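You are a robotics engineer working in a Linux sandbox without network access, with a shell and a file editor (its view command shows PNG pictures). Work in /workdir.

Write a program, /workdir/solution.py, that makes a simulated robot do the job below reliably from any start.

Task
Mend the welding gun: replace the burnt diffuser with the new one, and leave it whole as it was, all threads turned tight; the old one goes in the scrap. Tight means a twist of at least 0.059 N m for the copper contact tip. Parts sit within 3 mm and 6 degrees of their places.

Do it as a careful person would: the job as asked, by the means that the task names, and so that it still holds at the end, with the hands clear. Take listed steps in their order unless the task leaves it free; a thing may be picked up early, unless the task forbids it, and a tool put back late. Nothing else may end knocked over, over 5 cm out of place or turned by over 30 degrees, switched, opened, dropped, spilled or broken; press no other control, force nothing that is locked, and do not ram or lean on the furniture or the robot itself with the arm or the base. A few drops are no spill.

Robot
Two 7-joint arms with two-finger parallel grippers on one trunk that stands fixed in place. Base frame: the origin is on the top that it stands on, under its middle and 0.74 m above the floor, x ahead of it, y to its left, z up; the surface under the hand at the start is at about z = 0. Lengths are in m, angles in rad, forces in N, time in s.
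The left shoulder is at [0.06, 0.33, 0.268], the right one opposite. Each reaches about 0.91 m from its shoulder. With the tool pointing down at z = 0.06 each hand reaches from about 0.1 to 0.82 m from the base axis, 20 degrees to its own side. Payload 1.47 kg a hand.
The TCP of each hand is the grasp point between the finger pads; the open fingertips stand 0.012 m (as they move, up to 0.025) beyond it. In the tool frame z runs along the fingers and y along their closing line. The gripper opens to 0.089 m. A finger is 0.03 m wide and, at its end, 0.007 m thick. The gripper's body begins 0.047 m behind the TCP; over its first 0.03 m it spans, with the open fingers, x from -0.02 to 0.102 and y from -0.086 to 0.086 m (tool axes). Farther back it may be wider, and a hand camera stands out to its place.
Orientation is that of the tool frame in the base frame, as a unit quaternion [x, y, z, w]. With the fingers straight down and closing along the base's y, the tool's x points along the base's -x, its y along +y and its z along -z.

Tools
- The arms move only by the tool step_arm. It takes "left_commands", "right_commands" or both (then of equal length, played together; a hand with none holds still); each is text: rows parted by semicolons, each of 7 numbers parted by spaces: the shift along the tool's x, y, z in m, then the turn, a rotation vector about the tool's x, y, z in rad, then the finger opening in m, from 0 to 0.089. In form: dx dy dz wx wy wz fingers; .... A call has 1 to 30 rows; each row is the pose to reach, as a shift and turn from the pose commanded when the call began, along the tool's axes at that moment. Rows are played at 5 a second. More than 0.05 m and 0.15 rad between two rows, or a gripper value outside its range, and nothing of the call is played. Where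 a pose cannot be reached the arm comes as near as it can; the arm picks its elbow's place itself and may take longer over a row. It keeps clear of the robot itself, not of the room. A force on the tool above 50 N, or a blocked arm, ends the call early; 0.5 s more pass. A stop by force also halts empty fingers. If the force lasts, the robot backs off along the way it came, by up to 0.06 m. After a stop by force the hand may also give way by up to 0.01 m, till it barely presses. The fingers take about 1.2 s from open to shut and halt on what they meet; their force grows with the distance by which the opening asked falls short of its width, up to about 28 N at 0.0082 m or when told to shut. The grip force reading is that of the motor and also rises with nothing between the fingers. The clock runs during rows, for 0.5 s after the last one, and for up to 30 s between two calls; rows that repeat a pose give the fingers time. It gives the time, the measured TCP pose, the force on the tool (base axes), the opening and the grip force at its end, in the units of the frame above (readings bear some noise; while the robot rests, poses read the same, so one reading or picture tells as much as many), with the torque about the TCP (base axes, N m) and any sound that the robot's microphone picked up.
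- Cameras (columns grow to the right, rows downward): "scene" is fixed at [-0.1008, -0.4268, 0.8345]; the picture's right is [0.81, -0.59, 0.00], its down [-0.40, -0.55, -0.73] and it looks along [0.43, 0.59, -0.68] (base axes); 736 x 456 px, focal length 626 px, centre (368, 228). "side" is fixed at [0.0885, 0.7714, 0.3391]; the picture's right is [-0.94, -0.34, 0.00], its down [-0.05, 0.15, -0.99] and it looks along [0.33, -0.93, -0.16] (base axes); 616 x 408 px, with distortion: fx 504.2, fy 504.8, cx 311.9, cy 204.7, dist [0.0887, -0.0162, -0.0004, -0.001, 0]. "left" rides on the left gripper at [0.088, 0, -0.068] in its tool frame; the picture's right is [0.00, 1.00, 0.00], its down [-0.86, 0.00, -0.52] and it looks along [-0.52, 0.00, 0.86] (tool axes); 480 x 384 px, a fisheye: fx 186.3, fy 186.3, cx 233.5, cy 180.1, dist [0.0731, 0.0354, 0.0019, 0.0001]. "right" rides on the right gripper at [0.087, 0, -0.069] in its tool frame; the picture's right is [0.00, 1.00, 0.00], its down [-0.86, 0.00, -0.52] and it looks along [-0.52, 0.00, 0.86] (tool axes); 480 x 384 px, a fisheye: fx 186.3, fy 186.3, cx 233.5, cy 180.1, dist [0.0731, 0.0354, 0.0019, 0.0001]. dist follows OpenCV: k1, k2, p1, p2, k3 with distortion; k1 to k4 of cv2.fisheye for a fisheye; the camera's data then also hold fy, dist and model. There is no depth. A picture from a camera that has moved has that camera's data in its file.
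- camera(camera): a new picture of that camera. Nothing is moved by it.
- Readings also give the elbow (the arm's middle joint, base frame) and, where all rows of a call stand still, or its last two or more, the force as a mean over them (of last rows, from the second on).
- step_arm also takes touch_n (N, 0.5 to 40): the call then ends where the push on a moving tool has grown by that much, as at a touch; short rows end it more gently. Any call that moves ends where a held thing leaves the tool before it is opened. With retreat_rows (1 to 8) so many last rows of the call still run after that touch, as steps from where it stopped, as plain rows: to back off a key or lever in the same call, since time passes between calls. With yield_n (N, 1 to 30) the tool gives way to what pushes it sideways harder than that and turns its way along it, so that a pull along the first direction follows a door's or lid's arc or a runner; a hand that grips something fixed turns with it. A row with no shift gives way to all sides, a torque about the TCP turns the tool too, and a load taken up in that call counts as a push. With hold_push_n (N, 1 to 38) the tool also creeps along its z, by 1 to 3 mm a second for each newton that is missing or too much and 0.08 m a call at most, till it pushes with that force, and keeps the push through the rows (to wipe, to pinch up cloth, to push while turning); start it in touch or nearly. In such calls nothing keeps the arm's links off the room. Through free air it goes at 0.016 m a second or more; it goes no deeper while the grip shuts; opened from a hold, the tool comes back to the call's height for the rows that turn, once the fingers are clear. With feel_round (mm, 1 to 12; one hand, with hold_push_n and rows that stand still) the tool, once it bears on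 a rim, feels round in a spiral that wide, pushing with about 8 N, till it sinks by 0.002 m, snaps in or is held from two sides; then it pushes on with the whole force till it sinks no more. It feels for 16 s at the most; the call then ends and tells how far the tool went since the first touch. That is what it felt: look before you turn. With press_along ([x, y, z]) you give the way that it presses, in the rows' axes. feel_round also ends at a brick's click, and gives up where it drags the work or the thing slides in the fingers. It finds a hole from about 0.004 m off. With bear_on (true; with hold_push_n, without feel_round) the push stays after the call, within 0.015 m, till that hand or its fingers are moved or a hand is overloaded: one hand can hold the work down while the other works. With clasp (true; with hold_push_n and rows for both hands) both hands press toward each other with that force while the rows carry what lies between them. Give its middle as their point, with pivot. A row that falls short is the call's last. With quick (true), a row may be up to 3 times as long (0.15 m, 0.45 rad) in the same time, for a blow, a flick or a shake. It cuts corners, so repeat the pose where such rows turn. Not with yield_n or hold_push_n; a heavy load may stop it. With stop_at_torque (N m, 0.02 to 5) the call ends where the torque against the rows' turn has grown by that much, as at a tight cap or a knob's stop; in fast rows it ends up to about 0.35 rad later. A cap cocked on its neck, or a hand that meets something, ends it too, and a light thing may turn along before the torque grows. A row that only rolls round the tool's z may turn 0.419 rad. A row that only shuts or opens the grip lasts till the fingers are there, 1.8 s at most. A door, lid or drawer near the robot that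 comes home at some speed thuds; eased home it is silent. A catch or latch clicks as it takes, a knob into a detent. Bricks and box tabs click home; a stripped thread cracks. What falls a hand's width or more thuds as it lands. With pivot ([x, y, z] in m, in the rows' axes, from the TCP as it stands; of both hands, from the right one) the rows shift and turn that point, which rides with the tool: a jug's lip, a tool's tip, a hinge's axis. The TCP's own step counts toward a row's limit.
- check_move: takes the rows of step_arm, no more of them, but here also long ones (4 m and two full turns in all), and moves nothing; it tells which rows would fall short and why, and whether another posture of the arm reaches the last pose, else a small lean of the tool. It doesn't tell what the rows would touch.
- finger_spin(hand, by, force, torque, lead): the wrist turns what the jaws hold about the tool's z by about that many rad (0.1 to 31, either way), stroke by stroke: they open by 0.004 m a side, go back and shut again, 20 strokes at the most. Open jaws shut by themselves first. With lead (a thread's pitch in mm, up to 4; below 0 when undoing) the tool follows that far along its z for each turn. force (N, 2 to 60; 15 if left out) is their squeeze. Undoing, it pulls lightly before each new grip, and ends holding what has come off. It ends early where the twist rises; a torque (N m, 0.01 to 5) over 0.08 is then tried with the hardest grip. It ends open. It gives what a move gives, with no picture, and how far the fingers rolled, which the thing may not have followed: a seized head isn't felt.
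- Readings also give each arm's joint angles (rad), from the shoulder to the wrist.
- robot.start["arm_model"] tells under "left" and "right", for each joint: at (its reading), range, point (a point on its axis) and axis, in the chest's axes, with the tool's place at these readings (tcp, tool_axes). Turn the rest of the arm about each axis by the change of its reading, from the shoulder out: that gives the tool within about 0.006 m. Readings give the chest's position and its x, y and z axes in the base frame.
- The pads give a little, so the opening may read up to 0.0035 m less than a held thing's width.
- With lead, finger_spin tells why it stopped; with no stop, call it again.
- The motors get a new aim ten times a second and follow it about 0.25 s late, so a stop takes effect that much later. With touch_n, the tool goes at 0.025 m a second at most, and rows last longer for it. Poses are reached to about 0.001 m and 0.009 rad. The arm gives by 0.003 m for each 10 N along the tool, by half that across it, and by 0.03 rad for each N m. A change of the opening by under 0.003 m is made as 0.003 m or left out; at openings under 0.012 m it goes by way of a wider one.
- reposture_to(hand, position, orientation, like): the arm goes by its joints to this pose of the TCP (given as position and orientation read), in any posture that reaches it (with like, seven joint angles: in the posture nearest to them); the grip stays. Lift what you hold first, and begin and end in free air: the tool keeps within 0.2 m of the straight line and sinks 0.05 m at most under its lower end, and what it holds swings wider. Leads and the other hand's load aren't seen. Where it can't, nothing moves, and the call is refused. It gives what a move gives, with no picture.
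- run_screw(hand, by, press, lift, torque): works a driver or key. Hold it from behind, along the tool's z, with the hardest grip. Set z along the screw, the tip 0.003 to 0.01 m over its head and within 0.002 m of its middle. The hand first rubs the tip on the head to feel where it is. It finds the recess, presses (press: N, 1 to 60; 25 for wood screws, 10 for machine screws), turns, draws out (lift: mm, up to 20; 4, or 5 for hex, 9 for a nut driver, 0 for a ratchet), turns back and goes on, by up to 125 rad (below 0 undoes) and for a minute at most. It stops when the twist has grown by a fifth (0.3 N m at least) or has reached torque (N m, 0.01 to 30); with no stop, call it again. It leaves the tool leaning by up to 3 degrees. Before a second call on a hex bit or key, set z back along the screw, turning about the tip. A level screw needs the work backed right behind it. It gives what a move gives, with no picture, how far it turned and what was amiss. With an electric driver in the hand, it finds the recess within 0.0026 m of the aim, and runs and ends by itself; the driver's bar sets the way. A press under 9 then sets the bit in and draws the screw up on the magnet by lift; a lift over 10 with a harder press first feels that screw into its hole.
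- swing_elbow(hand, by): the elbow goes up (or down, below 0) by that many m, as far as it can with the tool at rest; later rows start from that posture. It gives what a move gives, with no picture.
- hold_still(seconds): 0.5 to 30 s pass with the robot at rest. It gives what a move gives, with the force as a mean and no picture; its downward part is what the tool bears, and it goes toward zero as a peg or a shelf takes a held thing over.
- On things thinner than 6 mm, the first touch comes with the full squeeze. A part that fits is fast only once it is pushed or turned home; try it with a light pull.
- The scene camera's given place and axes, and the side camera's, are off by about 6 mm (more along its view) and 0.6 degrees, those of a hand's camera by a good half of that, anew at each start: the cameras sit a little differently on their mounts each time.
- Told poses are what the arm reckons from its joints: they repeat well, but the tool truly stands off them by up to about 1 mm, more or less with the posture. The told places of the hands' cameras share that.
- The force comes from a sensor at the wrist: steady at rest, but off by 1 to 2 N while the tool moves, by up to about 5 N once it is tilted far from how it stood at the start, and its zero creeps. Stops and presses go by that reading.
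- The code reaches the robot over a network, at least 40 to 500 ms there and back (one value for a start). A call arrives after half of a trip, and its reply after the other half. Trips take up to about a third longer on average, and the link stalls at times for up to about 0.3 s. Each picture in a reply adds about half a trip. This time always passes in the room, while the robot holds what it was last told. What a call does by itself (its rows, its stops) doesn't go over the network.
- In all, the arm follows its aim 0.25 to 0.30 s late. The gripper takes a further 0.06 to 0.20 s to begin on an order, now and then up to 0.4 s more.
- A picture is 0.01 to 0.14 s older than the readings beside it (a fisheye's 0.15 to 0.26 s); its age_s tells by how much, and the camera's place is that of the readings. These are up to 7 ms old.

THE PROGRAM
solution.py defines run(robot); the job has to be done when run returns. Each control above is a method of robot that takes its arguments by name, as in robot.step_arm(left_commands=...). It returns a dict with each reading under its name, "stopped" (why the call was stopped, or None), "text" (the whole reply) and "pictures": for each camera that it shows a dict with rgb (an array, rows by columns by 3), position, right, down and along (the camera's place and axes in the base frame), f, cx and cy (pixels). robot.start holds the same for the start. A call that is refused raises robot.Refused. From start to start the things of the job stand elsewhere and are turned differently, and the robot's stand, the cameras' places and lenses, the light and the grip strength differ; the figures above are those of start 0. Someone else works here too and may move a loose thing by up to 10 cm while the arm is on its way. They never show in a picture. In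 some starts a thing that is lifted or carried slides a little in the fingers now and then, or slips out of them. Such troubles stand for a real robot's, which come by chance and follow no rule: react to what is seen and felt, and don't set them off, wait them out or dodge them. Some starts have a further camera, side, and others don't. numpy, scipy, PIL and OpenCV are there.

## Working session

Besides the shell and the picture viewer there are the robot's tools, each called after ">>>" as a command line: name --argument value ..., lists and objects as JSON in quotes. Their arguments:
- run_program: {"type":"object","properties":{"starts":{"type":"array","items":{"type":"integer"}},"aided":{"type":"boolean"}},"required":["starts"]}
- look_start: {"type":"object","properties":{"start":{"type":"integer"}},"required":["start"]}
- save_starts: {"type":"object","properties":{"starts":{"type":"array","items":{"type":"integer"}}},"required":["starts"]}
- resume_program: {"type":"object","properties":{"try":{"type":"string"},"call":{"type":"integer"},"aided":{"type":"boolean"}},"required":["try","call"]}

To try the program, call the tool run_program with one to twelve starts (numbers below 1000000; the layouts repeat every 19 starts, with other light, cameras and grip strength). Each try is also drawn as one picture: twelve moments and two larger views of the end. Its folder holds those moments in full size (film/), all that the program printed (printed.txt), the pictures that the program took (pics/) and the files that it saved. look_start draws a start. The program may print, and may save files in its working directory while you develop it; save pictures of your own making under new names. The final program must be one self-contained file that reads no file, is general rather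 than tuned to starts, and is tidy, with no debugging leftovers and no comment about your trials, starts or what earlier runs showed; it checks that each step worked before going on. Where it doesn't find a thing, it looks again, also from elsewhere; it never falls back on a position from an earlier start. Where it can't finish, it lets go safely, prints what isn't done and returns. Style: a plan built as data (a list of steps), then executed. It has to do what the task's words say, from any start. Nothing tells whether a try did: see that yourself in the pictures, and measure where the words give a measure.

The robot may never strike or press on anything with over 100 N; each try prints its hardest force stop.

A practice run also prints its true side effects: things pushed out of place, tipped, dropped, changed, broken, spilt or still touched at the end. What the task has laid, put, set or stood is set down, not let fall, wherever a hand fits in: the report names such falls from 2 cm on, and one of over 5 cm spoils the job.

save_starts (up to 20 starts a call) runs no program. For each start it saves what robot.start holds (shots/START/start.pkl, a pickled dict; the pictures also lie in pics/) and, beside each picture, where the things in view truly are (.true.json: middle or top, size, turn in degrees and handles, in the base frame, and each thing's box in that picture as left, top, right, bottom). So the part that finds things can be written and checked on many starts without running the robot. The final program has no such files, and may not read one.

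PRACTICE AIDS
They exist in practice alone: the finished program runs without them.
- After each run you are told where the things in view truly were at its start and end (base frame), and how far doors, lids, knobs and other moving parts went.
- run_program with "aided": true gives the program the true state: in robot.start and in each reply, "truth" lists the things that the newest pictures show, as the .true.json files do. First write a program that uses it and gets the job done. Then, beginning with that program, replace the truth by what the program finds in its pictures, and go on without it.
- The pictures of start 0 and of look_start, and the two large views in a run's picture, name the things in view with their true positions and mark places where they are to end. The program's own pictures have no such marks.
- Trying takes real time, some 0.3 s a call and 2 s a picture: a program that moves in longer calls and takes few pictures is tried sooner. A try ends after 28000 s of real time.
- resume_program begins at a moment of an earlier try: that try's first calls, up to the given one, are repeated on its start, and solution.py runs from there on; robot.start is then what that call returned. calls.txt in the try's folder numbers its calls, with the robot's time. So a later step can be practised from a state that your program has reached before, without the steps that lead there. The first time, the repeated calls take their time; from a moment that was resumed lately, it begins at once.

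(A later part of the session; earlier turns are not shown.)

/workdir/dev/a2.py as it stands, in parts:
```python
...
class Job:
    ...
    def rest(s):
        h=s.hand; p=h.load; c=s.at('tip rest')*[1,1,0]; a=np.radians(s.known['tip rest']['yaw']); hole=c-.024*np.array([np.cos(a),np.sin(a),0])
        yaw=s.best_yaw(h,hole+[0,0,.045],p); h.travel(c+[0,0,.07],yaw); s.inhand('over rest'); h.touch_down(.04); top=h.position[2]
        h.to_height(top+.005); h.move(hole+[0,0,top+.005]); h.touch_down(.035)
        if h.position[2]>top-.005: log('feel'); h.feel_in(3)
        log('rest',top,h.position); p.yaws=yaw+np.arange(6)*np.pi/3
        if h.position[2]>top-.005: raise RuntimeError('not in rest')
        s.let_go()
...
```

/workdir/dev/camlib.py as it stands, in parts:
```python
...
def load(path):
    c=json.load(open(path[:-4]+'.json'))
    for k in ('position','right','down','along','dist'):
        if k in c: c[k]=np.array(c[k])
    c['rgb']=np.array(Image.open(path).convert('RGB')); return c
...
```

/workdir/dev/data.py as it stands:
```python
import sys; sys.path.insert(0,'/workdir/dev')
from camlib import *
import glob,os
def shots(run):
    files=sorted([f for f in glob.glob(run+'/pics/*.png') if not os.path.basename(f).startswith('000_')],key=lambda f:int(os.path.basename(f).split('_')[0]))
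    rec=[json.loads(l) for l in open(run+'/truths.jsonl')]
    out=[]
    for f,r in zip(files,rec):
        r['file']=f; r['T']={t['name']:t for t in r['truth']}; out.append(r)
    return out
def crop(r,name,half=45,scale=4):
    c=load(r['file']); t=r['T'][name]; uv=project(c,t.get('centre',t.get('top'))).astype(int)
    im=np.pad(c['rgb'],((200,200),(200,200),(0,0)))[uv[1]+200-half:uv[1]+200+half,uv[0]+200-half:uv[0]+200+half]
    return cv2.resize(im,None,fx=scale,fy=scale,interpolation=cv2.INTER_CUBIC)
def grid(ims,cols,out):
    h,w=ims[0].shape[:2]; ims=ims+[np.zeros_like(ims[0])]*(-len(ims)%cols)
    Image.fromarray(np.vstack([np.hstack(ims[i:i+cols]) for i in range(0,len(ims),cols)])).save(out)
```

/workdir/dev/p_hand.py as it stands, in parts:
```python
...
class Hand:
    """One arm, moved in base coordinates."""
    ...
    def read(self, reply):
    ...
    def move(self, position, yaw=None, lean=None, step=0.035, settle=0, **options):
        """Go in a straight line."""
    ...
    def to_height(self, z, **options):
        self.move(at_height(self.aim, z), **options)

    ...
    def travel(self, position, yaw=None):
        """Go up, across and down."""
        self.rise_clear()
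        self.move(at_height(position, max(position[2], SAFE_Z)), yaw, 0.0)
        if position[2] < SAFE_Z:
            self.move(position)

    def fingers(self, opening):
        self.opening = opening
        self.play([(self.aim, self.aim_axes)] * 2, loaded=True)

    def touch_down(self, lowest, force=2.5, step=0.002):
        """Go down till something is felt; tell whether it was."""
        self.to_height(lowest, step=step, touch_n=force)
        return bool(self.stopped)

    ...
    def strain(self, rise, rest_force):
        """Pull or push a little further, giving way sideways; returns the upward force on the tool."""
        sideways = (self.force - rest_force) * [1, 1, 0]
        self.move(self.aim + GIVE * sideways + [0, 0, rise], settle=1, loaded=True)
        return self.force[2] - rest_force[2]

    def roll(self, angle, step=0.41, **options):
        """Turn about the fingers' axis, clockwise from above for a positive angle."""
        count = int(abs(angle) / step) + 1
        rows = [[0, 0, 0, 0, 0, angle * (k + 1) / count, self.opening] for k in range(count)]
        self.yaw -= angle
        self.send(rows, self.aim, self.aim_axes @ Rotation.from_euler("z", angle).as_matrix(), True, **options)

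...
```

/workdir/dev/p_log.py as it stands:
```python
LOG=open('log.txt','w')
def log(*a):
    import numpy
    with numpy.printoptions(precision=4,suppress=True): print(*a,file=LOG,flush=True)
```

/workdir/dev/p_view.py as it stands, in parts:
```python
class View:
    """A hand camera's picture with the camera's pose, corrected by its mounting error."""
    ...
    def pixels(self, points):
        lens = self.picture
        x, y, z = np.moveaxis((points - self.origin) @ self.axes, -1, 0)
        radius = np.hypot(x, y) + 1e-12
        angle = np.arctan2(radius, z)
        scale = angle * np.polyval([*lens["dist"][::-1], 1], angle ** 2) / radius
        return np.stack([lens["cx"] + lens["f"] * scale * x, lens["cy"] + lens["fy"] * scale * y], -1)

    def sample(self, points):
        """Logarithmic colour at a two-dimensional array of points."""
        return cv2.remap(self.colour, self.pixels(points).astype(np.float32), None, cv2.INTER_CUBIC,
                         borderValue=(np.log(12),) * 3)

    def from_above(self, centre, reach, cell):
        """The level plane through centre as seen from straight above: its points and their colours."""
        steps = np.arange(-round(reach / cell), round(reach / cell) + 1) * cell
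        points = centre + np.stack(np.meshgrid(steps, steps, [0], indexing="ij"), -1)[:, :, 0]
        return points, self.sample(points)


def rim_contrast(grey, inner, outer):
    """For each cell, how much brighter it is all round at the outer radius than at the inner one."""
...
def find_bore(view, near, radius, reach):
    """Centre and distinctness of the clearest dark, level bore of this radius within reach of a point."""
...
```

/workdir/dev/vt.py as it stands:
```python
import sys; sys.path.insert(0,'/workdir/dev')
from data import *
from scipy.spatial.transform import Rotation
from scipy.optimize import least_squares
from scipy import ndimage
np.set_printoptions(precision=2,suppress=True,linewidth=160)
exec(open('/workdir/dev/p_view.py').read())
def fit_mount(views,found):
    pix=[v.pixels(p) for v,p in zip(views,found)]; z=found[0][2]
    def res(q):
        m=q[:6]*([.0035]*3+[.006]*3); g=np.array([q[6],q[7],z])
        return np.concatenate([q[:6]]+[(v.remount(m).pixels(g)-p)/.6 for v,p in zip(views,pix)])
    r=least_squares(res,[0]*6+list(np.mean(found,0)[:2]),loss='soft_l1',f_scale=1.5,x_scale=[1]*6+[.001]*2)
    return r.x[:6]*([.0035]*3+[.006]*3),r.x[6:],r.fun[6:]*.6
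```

View /workdir/view/a.png

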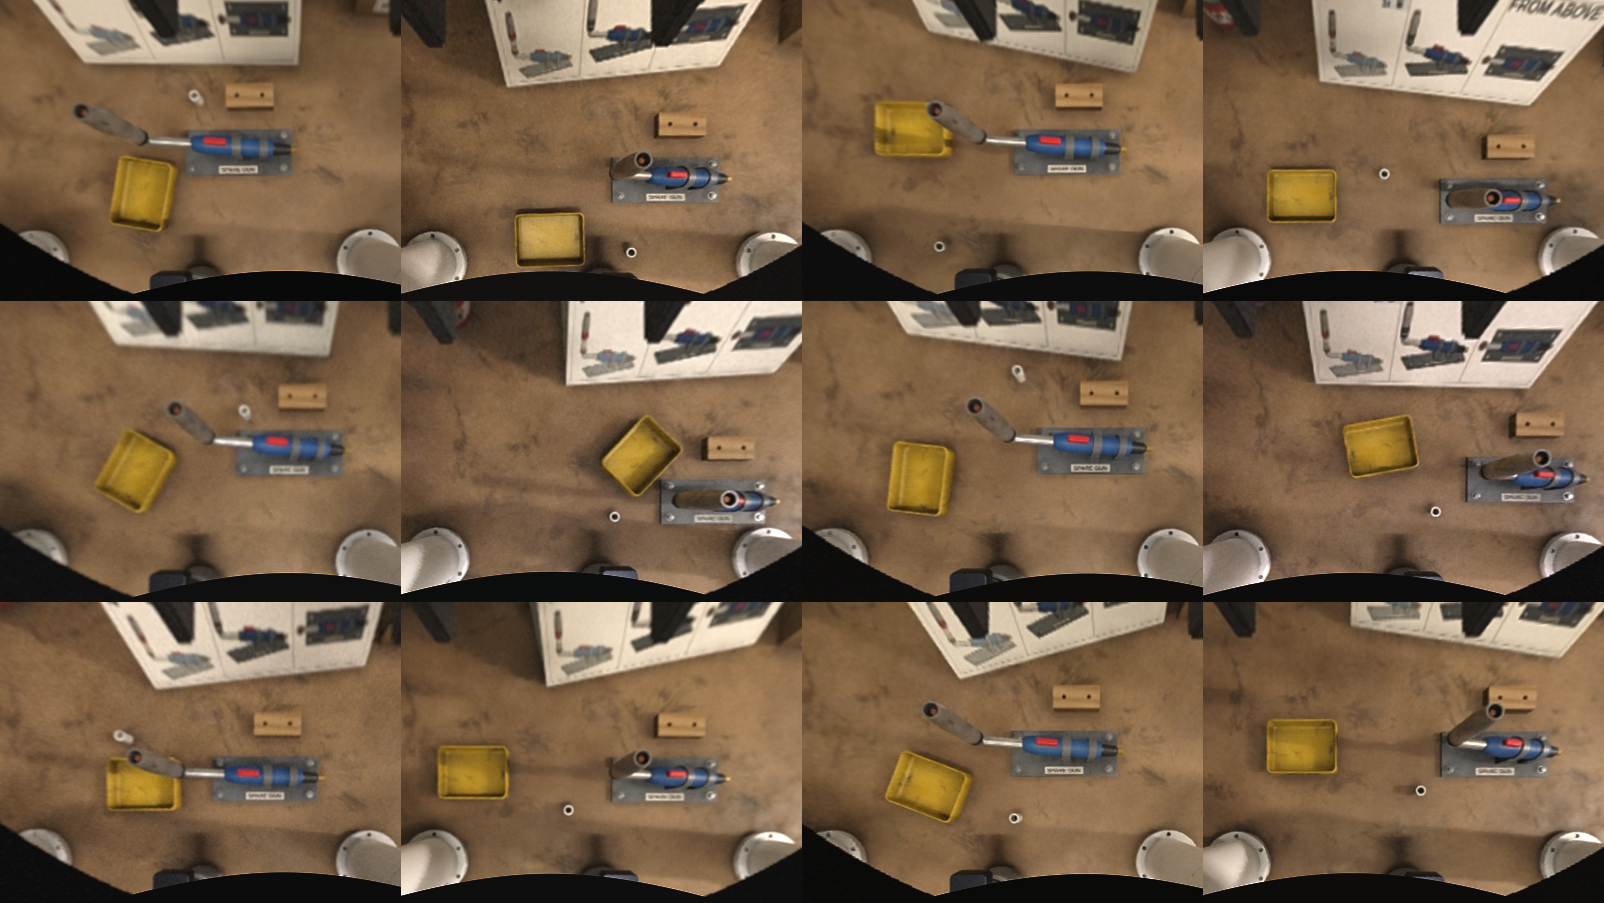

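```bash
cd /workdir && cat > dev/p_find.py <<'E'
def overhead(view, z):
    """The whole bench from above at height z: points, and red, green and blue relative to the bench's own."""
    points, colour = view.from_above(at_height(BENCH_MIDDLE, z), 0.44, CELL)
    rows, columns = view.colour.shape[:2]
    bench = np.median(view.colour[rows // 12:rows // 2, columns // 5:-columns // 5].reshape(-1, 3), 0)
    return points, *np.moveaxis(colour - bench, -1, 0)


def largest_patch(points, mask):
    labels, count = ndimage.label(mask)
    return points[labels == np.bincount(labels[mask]).argmax()] if count else points[mask]


def peaks(points, score, least, most=12):
    """Local maxima of a score, best first."""
    top = (score == ndimage.maximum_filter(score, 9)) & (score > least)
    return list(points[top][np.argsort(-score[top])][:most])


def find_gun(view):
    """The nozzle's mouth and the heading of the handle, which is known by its red trigger on blue."""
    points, red, green, blue = overhead(view, TRIGGER_Z)
    handle = ndimage.binary_dilation(ndimage.binary_opening(blue - red > 1.1), iterations=8)
    trigger = largest_patch(points, (red - green > 0.5) & handle)
    if len(trigger) * CELL ** 2 < 1.5e-4:
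        return None
    trigger = at_height(trigger.mean(0), MOUTH_Z)
    mouth, clearness = find_bore(view, trigger, NOZZLE.bore, 0.14)
    along = trigger - mouth
    if clearness > 0.5 and np.linalg.norm(along) > 0.09:
        return mouth, np.arctan2(along[1], along[0])


def find_tray(view):
    """Middle and heading of the yellow scrap tray."""
    points, red, green, blue = overhead(view, TRAY_SIZE[2])
    yellow = largest_patch(points, (green - blue > 0.4) & (green - red > -0.1))
    if len(yellow) < 100:
        return None
    middle, size, angle = cv2.minAreaRect(yellow[:, :2].astype(np.float32))
    if np.abs(np.sort(size)[::-1] - TRAY_SIZE[:2]).max() < 0.025:
        return at_height(middle, 0), np.radians(angle + 90 * (size[0] < size[1]))


def find_leaflet(view, gun):
    """The two ends of the edge on which the white leaflet stands."""
    points, red, green, blue = overhead(view, 0)
    white = largest_patch(points, (blue > 0.55) & (blue - red > 0.2) & (points[..., 0] > gun[0] + 0.08))
    if len(white) * CELL ** 2 < 0.008:
        return None
    outline = cv2.approxPolyDP(cv2.convexHull(white[:, :2].astype(np.float32)), 0.006, True)[:, 0]
    edges = np.stack([outline, np.roll(outline, -1, 0)], 1)
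    return max(edges, key=lambda edge: edge[0, 1] - edge[1, 1])


def find_rest(view):
    """The two dark holes of the wooden tip rest."""
    points, red, green, blue = overhead(view, REST_SIZE[2])
    dark = rim_contrast(red, 0.001 / CELL, 0.009 / CELL)[1]
    wooden = ndimage.median_filter(red - blue, 9)
    holes = peaks(points, np.where((wooden > -0.1) & (wooden < 0.6), dark, 0), 0.25)
    pairs = [(a, b) for a, b in combinations(holes, 2) if abs(np.linalg.norm(a - b) - HOLE_SPACING) < 0.005]
    return np.array(pairs[0]) if pairs else None


def find_white_spots(view):
    """Places on the bench that look like the new diffuser, the likeliest first."""
    points, red, green, blue = overhead(view, 0.016)
    spot = cv2.GaussianBlur(cv2.dilate(blue, np.ones((3, 3))), None, 0.004 / CELL)
    ring = np.zeros((25, 25), np.uint8)
    cv2.circle(ring, (12, 12), 12, 1)
    around = ndimage.percentile_filter(blue, 90, footprint=ring)
    return peaks(points, spot - np.maximum(around, 0), 0.2, 5)


E
cat >> dev/vt.py <<'E'
from itertools import combinations
from types import SimpleNamespace as NS
def at_height(point, z): return np.array([point[0], point[1], z])
BENCH_MIDDLE=(.27,0); CELL=.002; TRIGGER_Z=.095; MOUTH_Z=.17; NOZZLE=NS(bore=.0074); TRAY_SIZE=np.array([.13,.1,.025]); REST_SIZE=[.09,.044,.018]; HOLE_SPACING=.048
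exec(open('/workdir/dev/p_find.py').read())
def allT(S):
    T={}
    for s in S[::-1]: T.update(s['T'])
    return T
def C(t): return np.array(t.get('centre',t.get('top')))
E
cat > dev/t1.py <<'E'
import sys; sys.path.insert(0,'dev')
from vt import *
import time
for run in sorted(glob.glob('runs/02[01]_start*')):
    S=shots(run); T=allT(S); out=[run[-2:]]
    for s in S:
        v=View(load(s['file'])); g=C(T['gas nozzle']); t=time.time()
        f=lambda d:f'{np.linalg.norm(d[:2])*1e3:3.0f}'
        a=find_gun(v); out+=['|G',f(a[0]-g)+f' {np.degrees(a[1])+90:3.0f}' if a else '  -    ']
        a=find_tray(v); out+=['T',f(a[0]-C(T['scrap']))+f" {(np.degrees(a[1])-T['scrap']['yaw']+90)%180-90:3.0f}" if a else '  -    ']
        a=find_leaflet(v,g); L=T['leaflet']; y=np.radians(L['yaw']); n=np.array([-np.sin(y),np.cos(y)])
        out+=['L',' '.join(f'{(q-C(L)[:2])@n*1e3+96.5:3.0f}' for q in a)+f' {np.linalg.norm(a[0]-a[1]):.2f}' if a is not None else '  -         ']
        a=find_rest(v); out+=['R',f(a.mean(0)-C(T['tip rest'])) if a is not None else '  -']
        a=find_white_spots(v); d=[np.linalg.norm((q-C(T['new diffuser']))[:2]) for q in a]; out+=['D',f'{np.argmin(d)}/{len(d)} {min(d)*1e3:3.0f}' if a else '  -    ']
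    print(*out,round(time.time()-t,1))
E
python3 dev/t1.py
```

```text
19 |G   3  -6 T   3  -0 L   1  -1 0.25 R 315 D 0/5   8 |G   2  -3 T  10   3 L   4   6 0.27 R   2 D 0/5   6 0.6
20 |G   -     T   5  -2 L   2  -1 0.43 R   5 D 1/5   6 |G   6  -3 T   6  -2 L   3   4 0.43 R   5 D 0/5  16 0.6
21 |G   -     T   8  -1 L   5  -2 0.41 R   7 D 0/5  14 |G   6  -4 T  11   1 L   6   6 0.11 R   4 D 3/5   9 0.6
22 |G   -     T   7   0 L   3   6 0.41 R   2 D 1/5  11 |G   1   0 T   6   0 L   3   7 0.43 R   1 D 0/5   5 0.6
23 |G   -     T   2   1 L   3  -1 0.42 R   5 D 0/5   8 |G   3  -5 T   9  -1 L   5   5 0.37 R   2 D 0/5   5 0.6
24 |G   -     T   8  -1 L  -1   4 0.41 R   7 D 2/5   2 |G   1   0 T   2   0 L   3   7 0.43 R   0 D 0/5   6 0.6
25 |G   -     T   5   0 L   9   3 0.42 R   0 D 0/5   5 |G   4  -5 T   8  -0 L  12  16 0.43 R   6 D 0/5   6 0.6
26 |G   -     T   3  -1 L   3   2 0.42 R   6 D 1/5   8 |G   1  -3 T   3  -1 L   5   6 0.43 R   2 D 0/5   7 0.6
27 |G   -     T   5  -1 L  10  11 0.43 R   4 D 1/5   8 |G   7  -2 T  14  -3 L   1   5 0.42 R   5 D 0/5  14 0.6
28 |G   -     T   4   0 L   3  -0 0.42 R   3 D 1/5   5 |G   6  -3 T   -     L   9   4 0.42 R   4 D 0/5   4 0.6
29 |G   -     T   7   0 L   5   1 0.42 R  65 D 4/5   5 |G   2  -5 T   5   1 L   9   4 0.42 R   1 D 0/5   5 0.6
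30 |G   -     T   3   0 L   7   5 0.42 R   4 D 2/5   6 |G   3  -5 T   9   0 L   7   8 0.34 R   1 D 0/5   9 0.6
31 |G   4  -3 T   1   1 L  10   6 0.41 R   4 D 2/5   6 |G   7  -2 T  14  -1 L   6   5 0.42 R   5 D 0/5   3 0.6
32 |G   -     T   5  -0 L   2   1 0.42 R   4 D 3/5   2 |G   1  -5 T   7   1 L   0   5 0.43 R   4 D 1/5   4 0.6
33 |G   -     T   1  -0 L  -1  -4 0.17 R  46 D 1/5   5 |G   3  -3 T  12  -0 L   1   4 0.39 R   4 D 0/5   9 0.6
34 |G   2  -5 T   4  -0 L   6   6 0.28 R   1 D 1/5   6 |G   7  -5 T  13  -1 L   6  11 0.25 R   6 D 0/5   9 0.6
35 |G   -     T   6   0 L   8  -2 0.42 R   6 D 1/5  11 |G   3  -5 T   5   1 L   1  -4 0.41 R   6 D 0/5  10 0.6
36 |G   -     T   7  -0 L  -7  -4 0.41 R   8 D 0/5  12 |G   3  -3 T   3  -1 L   4   9 0.42 R   2 D 0/5   2 0.6
37 |G   2  -6 T   5   0 L   7   3 0.42 R   3 D 0/5   9 |G   8  -4 T   -     L   6   8 0.21 R   4 D 0/5   7 0.6
```

```bash
cd /workdir && grep -l crack runs/01[68]_start*/log.txt; cat > dev/e15.py <<'E'
def run(robot):
    L=Hand(robot,'left'); R=Hand(robot,'right')
    T={t['name']:t for t in robot.start['truth']}; g=np.array(T['gas nozzle']['centre'])*[1,1,0]
    R.travel([.33,-.42,.36],-1.3); y0=np.radians(90)
    for mode in ('plain','twist','fast'):
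        L.opening=.045; L.travel(g+[0,0,.15],y0); L.to_height(.15); f0=L.force; L.fingers(0); F=[];M=[]
        if mode=='fast':
            L.to_height(.175,step=.004,loaded=True); F=[L.force[2]-f0[2]]
        else:
          for i in range(30):
            if mode=='twist': L.yaw+=.1*(1 if i%8<4 else -1)
            F.append(-L.strain(.0007,f0)); M.append(abs(L.twist))
            if L.position[2]>.157 and F[-1]<7: break
        print(mode,len(F),round(max(F),1),max(M+[0]),L.reply.get('heard'),L.reply['left_grasp_force'],end='; ')
        L.move(g+[0,0,L.position[2]],loaded=True); L.touch_down(.15,4); L.fingers(.045); L.to_height(.215); L.fingers(0); f0=L.force; L.touch_down(.185); F=[]
        try:
          for i in range(40):
            F.append(L.strain(-.0015,f0))
            if L.reply.get('heard'): F.pop(); break
        except Trouble: pass
        print('push',round(max(F),1),end=' | '); L.move(g+[0,0,.21],loaded=True)
E
cat dev/p_log.py dev/p_hand.py dev/e15.py > solution.py
```

```text
(no output)
```

>>> run_program --starts '[4,10,23,38]' --aided true

```text
start 4: the program ran to its end; ended at 163 s after 126 calls; force stops 1, the hardest at 50 N; side effects: none; picture: runs/022_start4/film.png
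truly, at the start (base frame, m): new diffuser middle [0.351, -0.089, 0.01], turned -155.0 degrees; copper contact tip middle [0.275, -0.05, 0.146], turned -90.0 degrees; gas nozzle middle [0.275, -0.05, 0.134], turned -90.0 degrees; scrap top [0.236, 0.117, 0.004], turned 151.0 degrees; tip rest middle [0.38, -0.2, 0.009], turned -90.0 degrees; leaflet middle [0.576, -0.048, 0.133], turned -93.0 degrees; scrap tray middle [0.236, 0.117, 0.013], turned 151.0 degrees
truly, at the end (base frame, m): new diffuser middle [0.351, -0.089, 0.01], turned -155.0 degrees; copper contact tip middle [0.275, -0.05, 0.146], turned -90.0 degrees; gas nozzle middle [0.275, -0.05, 0.134], turned -75.0 degrees; scrap top [0.236, 0.117, 0.004], turned 151.0 degrees; scrap tray middle [0.236, 0.117, 0.013], turned 151.0 degrees; tip rest middle [0.38, -0.2, 0.009], turned -90.0 degrees; leaflet middle [0.576, -0.048, 0.133], turned -93.0 degrees
plain 15 20.0 0.01 pop 27.9; push 29.9 | twist 11 11.4 0.22 None 27.4; push 48.2 | fast 1 -0.9 0 pop 27.9; push 27.2 |

start 10: the program ran to its end; ended at 159 s after 122 calls; force stops 1, the hardest at 52 N; side effects: none; picture: runs/022_start10/film.png
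truly, at the start (base frame, m): new diffuser middle [0.147, -0.032, 0.01], turned -146.0 degrees; copper contact tip middle [0.275, 0.0, 0.146], turned -90.0 degrees; gas nozzle middle [0.275, 0.0, 0.134], turned -90.0 degrees; scrap top [0.207, 0.131, 0.004], turned 69.0 degrees; leaflet middle [0.573, -0.094, 0.133], turned -74.0 degrees; scrap tray middle [0.207, 0.131, 0.013], turned 69.0 degrees; tip rest middle [0.38, -0.15, 0.009], turned -90.0 degrees
truly, at the end (base frame, m): new diffuser middle [0.147, -0.032, 0.01], turned -146.0 degrees; copper contact tip middle [0.275, 0.0, 0.146], turned -90.0 degrees; gas nozzle middle [0.275, 0.0, 0.134], turned -75.0 degrees; scrap top [0.207, 0.131, 0.004], turned 69.0 degrees; scrap tray middle [0.207, 0.131, 0.013], turned 69.0 degrees; tip rest middle [0.38, -0.15, 0.009], turned -90.0 degrees; leaflet middle [0.573, -0.094, 0.133], turned -74.0 degrees
plain 13 18.7 0.03 None 27.7; push 31.4 | twist 10 10.5 0.16 None 27.8; push 48.0 | fast 1 -0.6 0 pop 27.8; push 26.4 |

start 23: the program ran to its end; ended at 139 s after 110 calls; force stops 1, the hardest at 52 N; side effects: none; picture: runs/022_start23/film.png
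truly, at the start (base frame, m): new diffuser middle [0.351, -0.089, 0.01], turned -155.0 degrees; copper contact tip middle [0.275, -0.05, 0.146], turned -90.0 degrees; gas nozzle middle [0.275, -0.05, 0.134], turned -90.0 degrees; scrap top [0.236, 0.117, 0.004], turned 151.0 degrees; leaflet middle [0.576, -0.048, 0.133], turned -93.0 degrees; scrap tray middle [0.236, 0.117, 0.013], turned 151.0 degrees; tip rest middle [0.38, -0.2, 0.009], turned -90.0 degrees
truly, at the end (base frame, m): new diffuser middle [0.351, -0.089, 0.01], turned -155.0 degrees; copper contact tip middle [0.275, -0.05, 0.146], turned -90.0 degrees; gas nozzle middle [0.275, -0.049, 0.135], turned -66.0 degrees; scrap top [0.236, 0.117, 0.004], turned 151.0 degrees; scrap tray middle [0.236, 0.117, 0.013], turned 151.0 degrees; tip rest middle [0.38, -0.2, 0.009], turned -90.0 degrees; leaflet middle [0.576, -0.048, 0.133], turned -93.0 degrees
plain 10 12.8 0.02 None 27.9; push 18.2 | twist 12 7.5 0.1 None 28.1; push 47.5 | fast 1 -0.7 0 pop 28.1; push 13.9 |

start 38: the program ran to its end; ended at 186 s after 126 calls; force stops 2, the hardest at 52 N; side effects: none; picture: runs/022_start38/film.png
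truly, at the start (base frame, m): new diffuser middle [0.379, 0.004, 0.01], turned 100.0 degrees; copper contact tip middle [0.275, 0.05, 0.146], turned -90.0 degrees; gas nozzle middle [0.275, 0.05, 0.134], turned -90.0 degrees; scrap top [0.194, 0.104, 0.004], turned 170.0 degrees; tip rest middle [0.38, -0.1, 0.009], turned -90.0 degrees; leaflet middle [0.547, 0.015, 0.133], turned -91.0 degrees; scrap tray middle [0.194, 0.104, 0.013], turned 170.0 degrees
truly, at the end (base frame, m): new diffuser middle [0.379, 0.004, 0.01], turned 100.0 degrees; copper contact tip middle [0.275, 0.05, 0.146], turned -90.0 degrees; gas nozzle middle [0.275, 0.05, 0.134], turned -73.0 degrees; scrap top [0.194, 0.104, 0.004], turned 170.0 degrees; scrap tray middle [0.194, 0.104, 0.013], turned 170.0 degrees; tip rest middle [0.38, -0.1, 0.009], turned -90.0 degrees; leaflet middle [0.547, 0.015, 0.133], turned -91.0 degrees
plain 13 14.9 0.02 None 27.7; push 47.8 | twist 11 8.4 0.12 None 27.7; push 47.3 | fast 1 -1.2 0 pop 28.4; push 20.3 |
```

```bash
cd /workdir && grep -B1 -A1 "left the\|slipp" runs/018_start9/log.txt | cut -c1-260 | head; grep "^    left" runs/018_start9/log.txt | tail -1 | cut -c1-250; cat > dev/p_parts.py <<'E'
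@dataclass(frozen=True)
class Part:
    """A round part of the gun. Heights are counted from its foot, with the part upright."""
    name: str
    profile: tuple      # (height, radius) along its outline
    bore: float         # radius of the opening in its top
    width: float        # what the fingers read when they hold it
    pinch: float        # height of the fingertips when it is taken standing
    low_pinch: float    # the same when it is taken lying
    seat: float         # height of its foot when it is home on the gun

    @property
    def length(self):
        return self.profile[-1][0]

    @property
    def radius(self):
        return max(radius for _, radius in self.profile)

    @property
    def opening(self):
        return self.width + 0.016


NOZZLE = Part("gas nozzle", ((0, 0.013), (0.044, 0.013), (0.072, 0.0098)), 0.0074, 0.026, 0.027, 0.025, 0.098)
TIP = Part("contact tip", ((0, 0.003), (0.008, 0.003), (0.008, 0.0075), (0.018, 0.0075), (0.018, 0.005),
                           (0.034, 0.005), (0.04, 0.003)), 0.0, 0.014, 0.010, 0.013, 0.126)
BURNT = Part("burnt diffuser", ((0, 0.0095), (0.02, 0.0095)), 0.0063, 0.019, 0.004, -0.002, 0.114)
NEW = replace(BURNT, name="new diffuser")


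E
cat > dev/p_outline.py <<'E'
def outline(part, axis, sight, grow, buried):
    """Pieces of a part's outline about its middle, as seen along sight, with the part grown by a margin."""
    side = np.cross(sight, axis)
    side /= np.linalg.norm(side)
    back = np.cross(axis, side)
    eight = (np.arange(8) + 0.5) / 8
    profile = [(height, radius) for height, radius in part.profile if height >= buried]
    pieces = []
    for (h0, r0), (h1, r1) in zip(profile, profile[1:]):
        count = int(np.ceil((h1 - h0) / 0.016))
        for share in (np.arange(count)[:, None] + eight) / max(count, 1):
            pieces += [(h0 + (h1 - h0) * share, r0 + (r1 - r0) * share + grow, 0 * share + angle) for angle in (0, np.pi)]
    for (height, radius), outward in ((max(p for p in profile if p[0] == profile[0][0]), -1), (profile[-1], 1)):
        facing = -outward * axis @ sight
        pieces.append((height + outward * grow + 0 * eight, radius + grow * abs(facing) + 0 * eight,
                       np.sign(facing) * np.pi * (0.1 + 0.8 * eight)))
    height, radius, angle = np.moveaxis(np.array(pieces), 1, 0)[..., None]
    return (height - part.length / 2) * axis + radius * (np.cos(angle) * side + np.sin(angle) * back)


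def outline_contrast(view, part, middles, axis, buried):
    """For each supposed middle, how clearly the colour changes across every piece of the outline."""
    sight = middles.mean(0) - view.origin
    margin = 0.0004 + 0.004 * np.linalg.norm(sight)
    colours = []
    for grow in (-margin, margin):
        pieces = outline(part, axis, sight / np.linalg.norm(sight), grow, buried)
        colours.append(view.sample(middles[:, None] + pieces.reshape(-1, 3)).reshape(len(middles), -1, 8, 3).mean(2))
    step = colours[1] - colours[0]
    brightness = step.mean(2, keepdims=True)
    contrast = np.hypot(brightness[..., 0], 2 * np.linalg.norm(step - brightness, axis=2))
    return np.sqrt(contrast).mean(1) ** 2


def fit_outline(views, part, middle, reach, headings=None, buried=0.0):
    """The middle, axis and score of the best fit near a point: upright, or lying along one of the headings."""
    for span, cell, turn in ((reach, 0.0015, 0), (0.002, 0.0007, 0.09), (0.0008, 0.0002, 0.03)):
        steps = np.arange(-round(span / cell), round(span / cell) + 1) * cell
        middles = middle + np.stack(np.meshgrid(steps, steps, [0]), -1).reshape(-1, 3)
        if headings is None:
            axes = [UP]
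        else:
            headings = np.add.outer(headings, turn * np.arange(-2, 3) if turn else [0]).ravel()
            axes = [np.array([np.cos(heading), np.sin(heading), 0]) for heading in headings]
        scores = np.array([np.mean([outline_contrast(view, part, middles, axis, buried) for view in views], 0)
                           for axis in axes])
        best, place = np.unravel_index(scores.argmax(), scores.shape)
        middle, headings = middles[place], None if headings is None else [headings[best]]
    return middle, axes[best], scores.max()


E
cat >> dev/vt.py <<'E'
from dataclasses import dataclass, replace
UP=np.array([0,0,1.]); TRIGGER_Z=.07
exec(open('/workdir/dev/p_parts.py').read()); exec(open('/workdir/dev/p_outline.py').read())
def mounts(S):
    out={}
    for cam in ('left','right'):
        R=[s for s in S if s['tag']=='calib' and s['cam']==cam]; c=np.array(R[0]['T']['gas nozzle']['centre']); c[2]=.17
        V=[View(load(s['file'])) for s in R]; m,g,res=fit_mount(V,[find_bore(v,c,.0074,.02)[0] for v in V]); out[cam]=m
    return out
def draw(v,part,mid,axis,buried=0,half=40,size=220):
    im=v.picture['rgb']; uv=v.pixels(mid).astype(int); k=size/2/half
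    im=cv2.resize(np.pad(im,((200,200),(200,200),(0,0)))[uv[1]+200-half:uv[1]+200+half,uv[0]+200-half:uv[0]+200+half],(size,size),interpolation=cv2.INTER_CUBIC)
    s=mid-v.origin
    for q in v.pixels(mid+outline(part,axis,s/np.linalg.norm(s),0,buried).reshape(-1,3)[::2]):
        x,y=((q-uv+half+.5)*k).astype(int); cv2.circle(im,(int(x),int(y)),1,(0,255,0),-1)
    return im
E
python3 - <<'E'
import sys,time; sys.path.insert(0,'dev')
from vt import *
ims=[]
for st in (1,9,10,14,15,16,17,18,3,7):
    S=shots(f'runs/018_start{st}'); M=mounts(S); o=[st]
    for tag,part,z in (('copper contact tip',TIP,.03),('new diffuser',NEW,.02),('gas nozzle',NOZZLE,.072)):
        P=[]
        for pre in ('over ','around '):
            s=[s for s in S if s['tag']==pre+tag][-1]; v=View(load(s['file']),M[s['cam']]); c=at_height(s['tcp'],z)
            if part is TIP:
                m,a,sc=fit_outline([v],TIP,c,.012,buried=.008)
                if st in (1,9,15,3): ims.append(draw(v,TIP,m,a,.008))
            else: m,sc=find_bore(v,c,part.bore,.02)
            P.append(m); o+=[round(float(sc),2)]
        R=np.array(s['R']); o+=[(R.T@(P[0]-P[1]))[:2]*1e3,(R.T@(P[1]-C(s['T'][tag])))[:2]*1e3,'|']
    print(*o)
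    if st==9:
        s=[s for s in S if s['tag']=='slipped' and s['cam']!='scene'][0]; v=View(load(s['file']),M[s['cam']]); t=time.time()
        m,a,sc=fit_outline([v],NOZZLE,np.array([.32,.08,.013]),.03,np.radians(np.arange(0,360,10))); print(m*1e3,a,sc,time.time()-t); lying=draw(v,NOZZLE,m,a)
grid(ims+[lying],5,'view/a.png')
E
```

```text
lifted gas nozzle in hand [-0.4  0.2  0.1] 0 0.0259
    left 434.9 [0.3084 0.0405 0.1962] 0.0 None stopped in row 4 (left hand): the held thing left the tool; the commanded pose is now the measured one
real 380.5990483760834
    left 434.9 [0.3084 0.0405 0.1962] 0.0 None stopped in row 4 (left hand): the held thing left the tool; the commanded pose is now the measured one
1 0.68 0.67 [-0.57  0.21] [0.   0.81] | 1.64 1.11 [-0.31  0.63] [1.53 0.2 ] | 3.43 2.75 [0.7  0.35] [-0.63 -0.74] |
9 0.71 0.73 [-0.4   0.11] [-1.33  0.3 ] | 1.73 1.2 [0.55 0.35] [-1.01 -0.03] | 2.79 3.07 [ 0.55 -0.25] [-0.32 -0.43] |
[322.5  88.   13. ] [ 0.03 -1.    0.  ] 0.42074868 1.1714043617248535
10 0.57 0.64 [-0.2  0.4] [-0.3 -0.3] | 1.28 0.81 [-0.72 -0.24] [-0.32 -0.52] | 2.81 1.78 [-0.9  -0.49] [ 0.32 -0.46] |
14 0.58 0.61 [ 0.15 -0.55] [0.36 0.02] | 1.12 0.64 [0.17 0.59] [ 0.96 -0.68] | 2.95 1.62 [ 1.19 -0.21] [-1.53  1.58] |
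15 0.75 0.74 [2.1  0.09] [-3.1   0.91] | 1.09 0.71 [0.73 0.16] [-0.26  1.44] | 0.99 1.17 [ 2.3  -0.09] [-3.    0.74] |
16 0.56 0.65 [0.16 0.48] [0.03 0.45] | 2.05 1.61 [-0.57  0.28] [-0.34 -0.06] | 2.45 1.74 [-0.58  0.16] [0.36 0.16] |
17 0.55 0.61 [0.06 0.31] [0.5  0.06] | 0.87 0.56 [-1.64 -0.91] [0.98 0.24] | 1.68 1.7 [-2.37 -0.31] [2.4 0.2] |
18 0.84 0.79 [ 1.3 -0.6] [-2.4 -0.1] | 1.57 1.69 [ 1.   -0.17] [-0.8  -1.02] | 1.54 1.69 [ 0.99 -0.37] [-1.89 -0.63] |
3 0.52 0.67 [ 0.26 -0.15] [-0.28  0.51] | 2.09 1.61 [-0.52 -0.1 ] [ 1.11 -0.75] | 2.65 1.14 [-0.09 -0.34] [-0.08 -0.49] |
7 0.51 0.61 [-0.62  0.13] [ 0.74 -0.31] | 1.5 1.44 [0.39 0.58] [-0.17  0.07] | 1.01 1.01 [0.1  0.25] [ 0.69 -0.66] |
```

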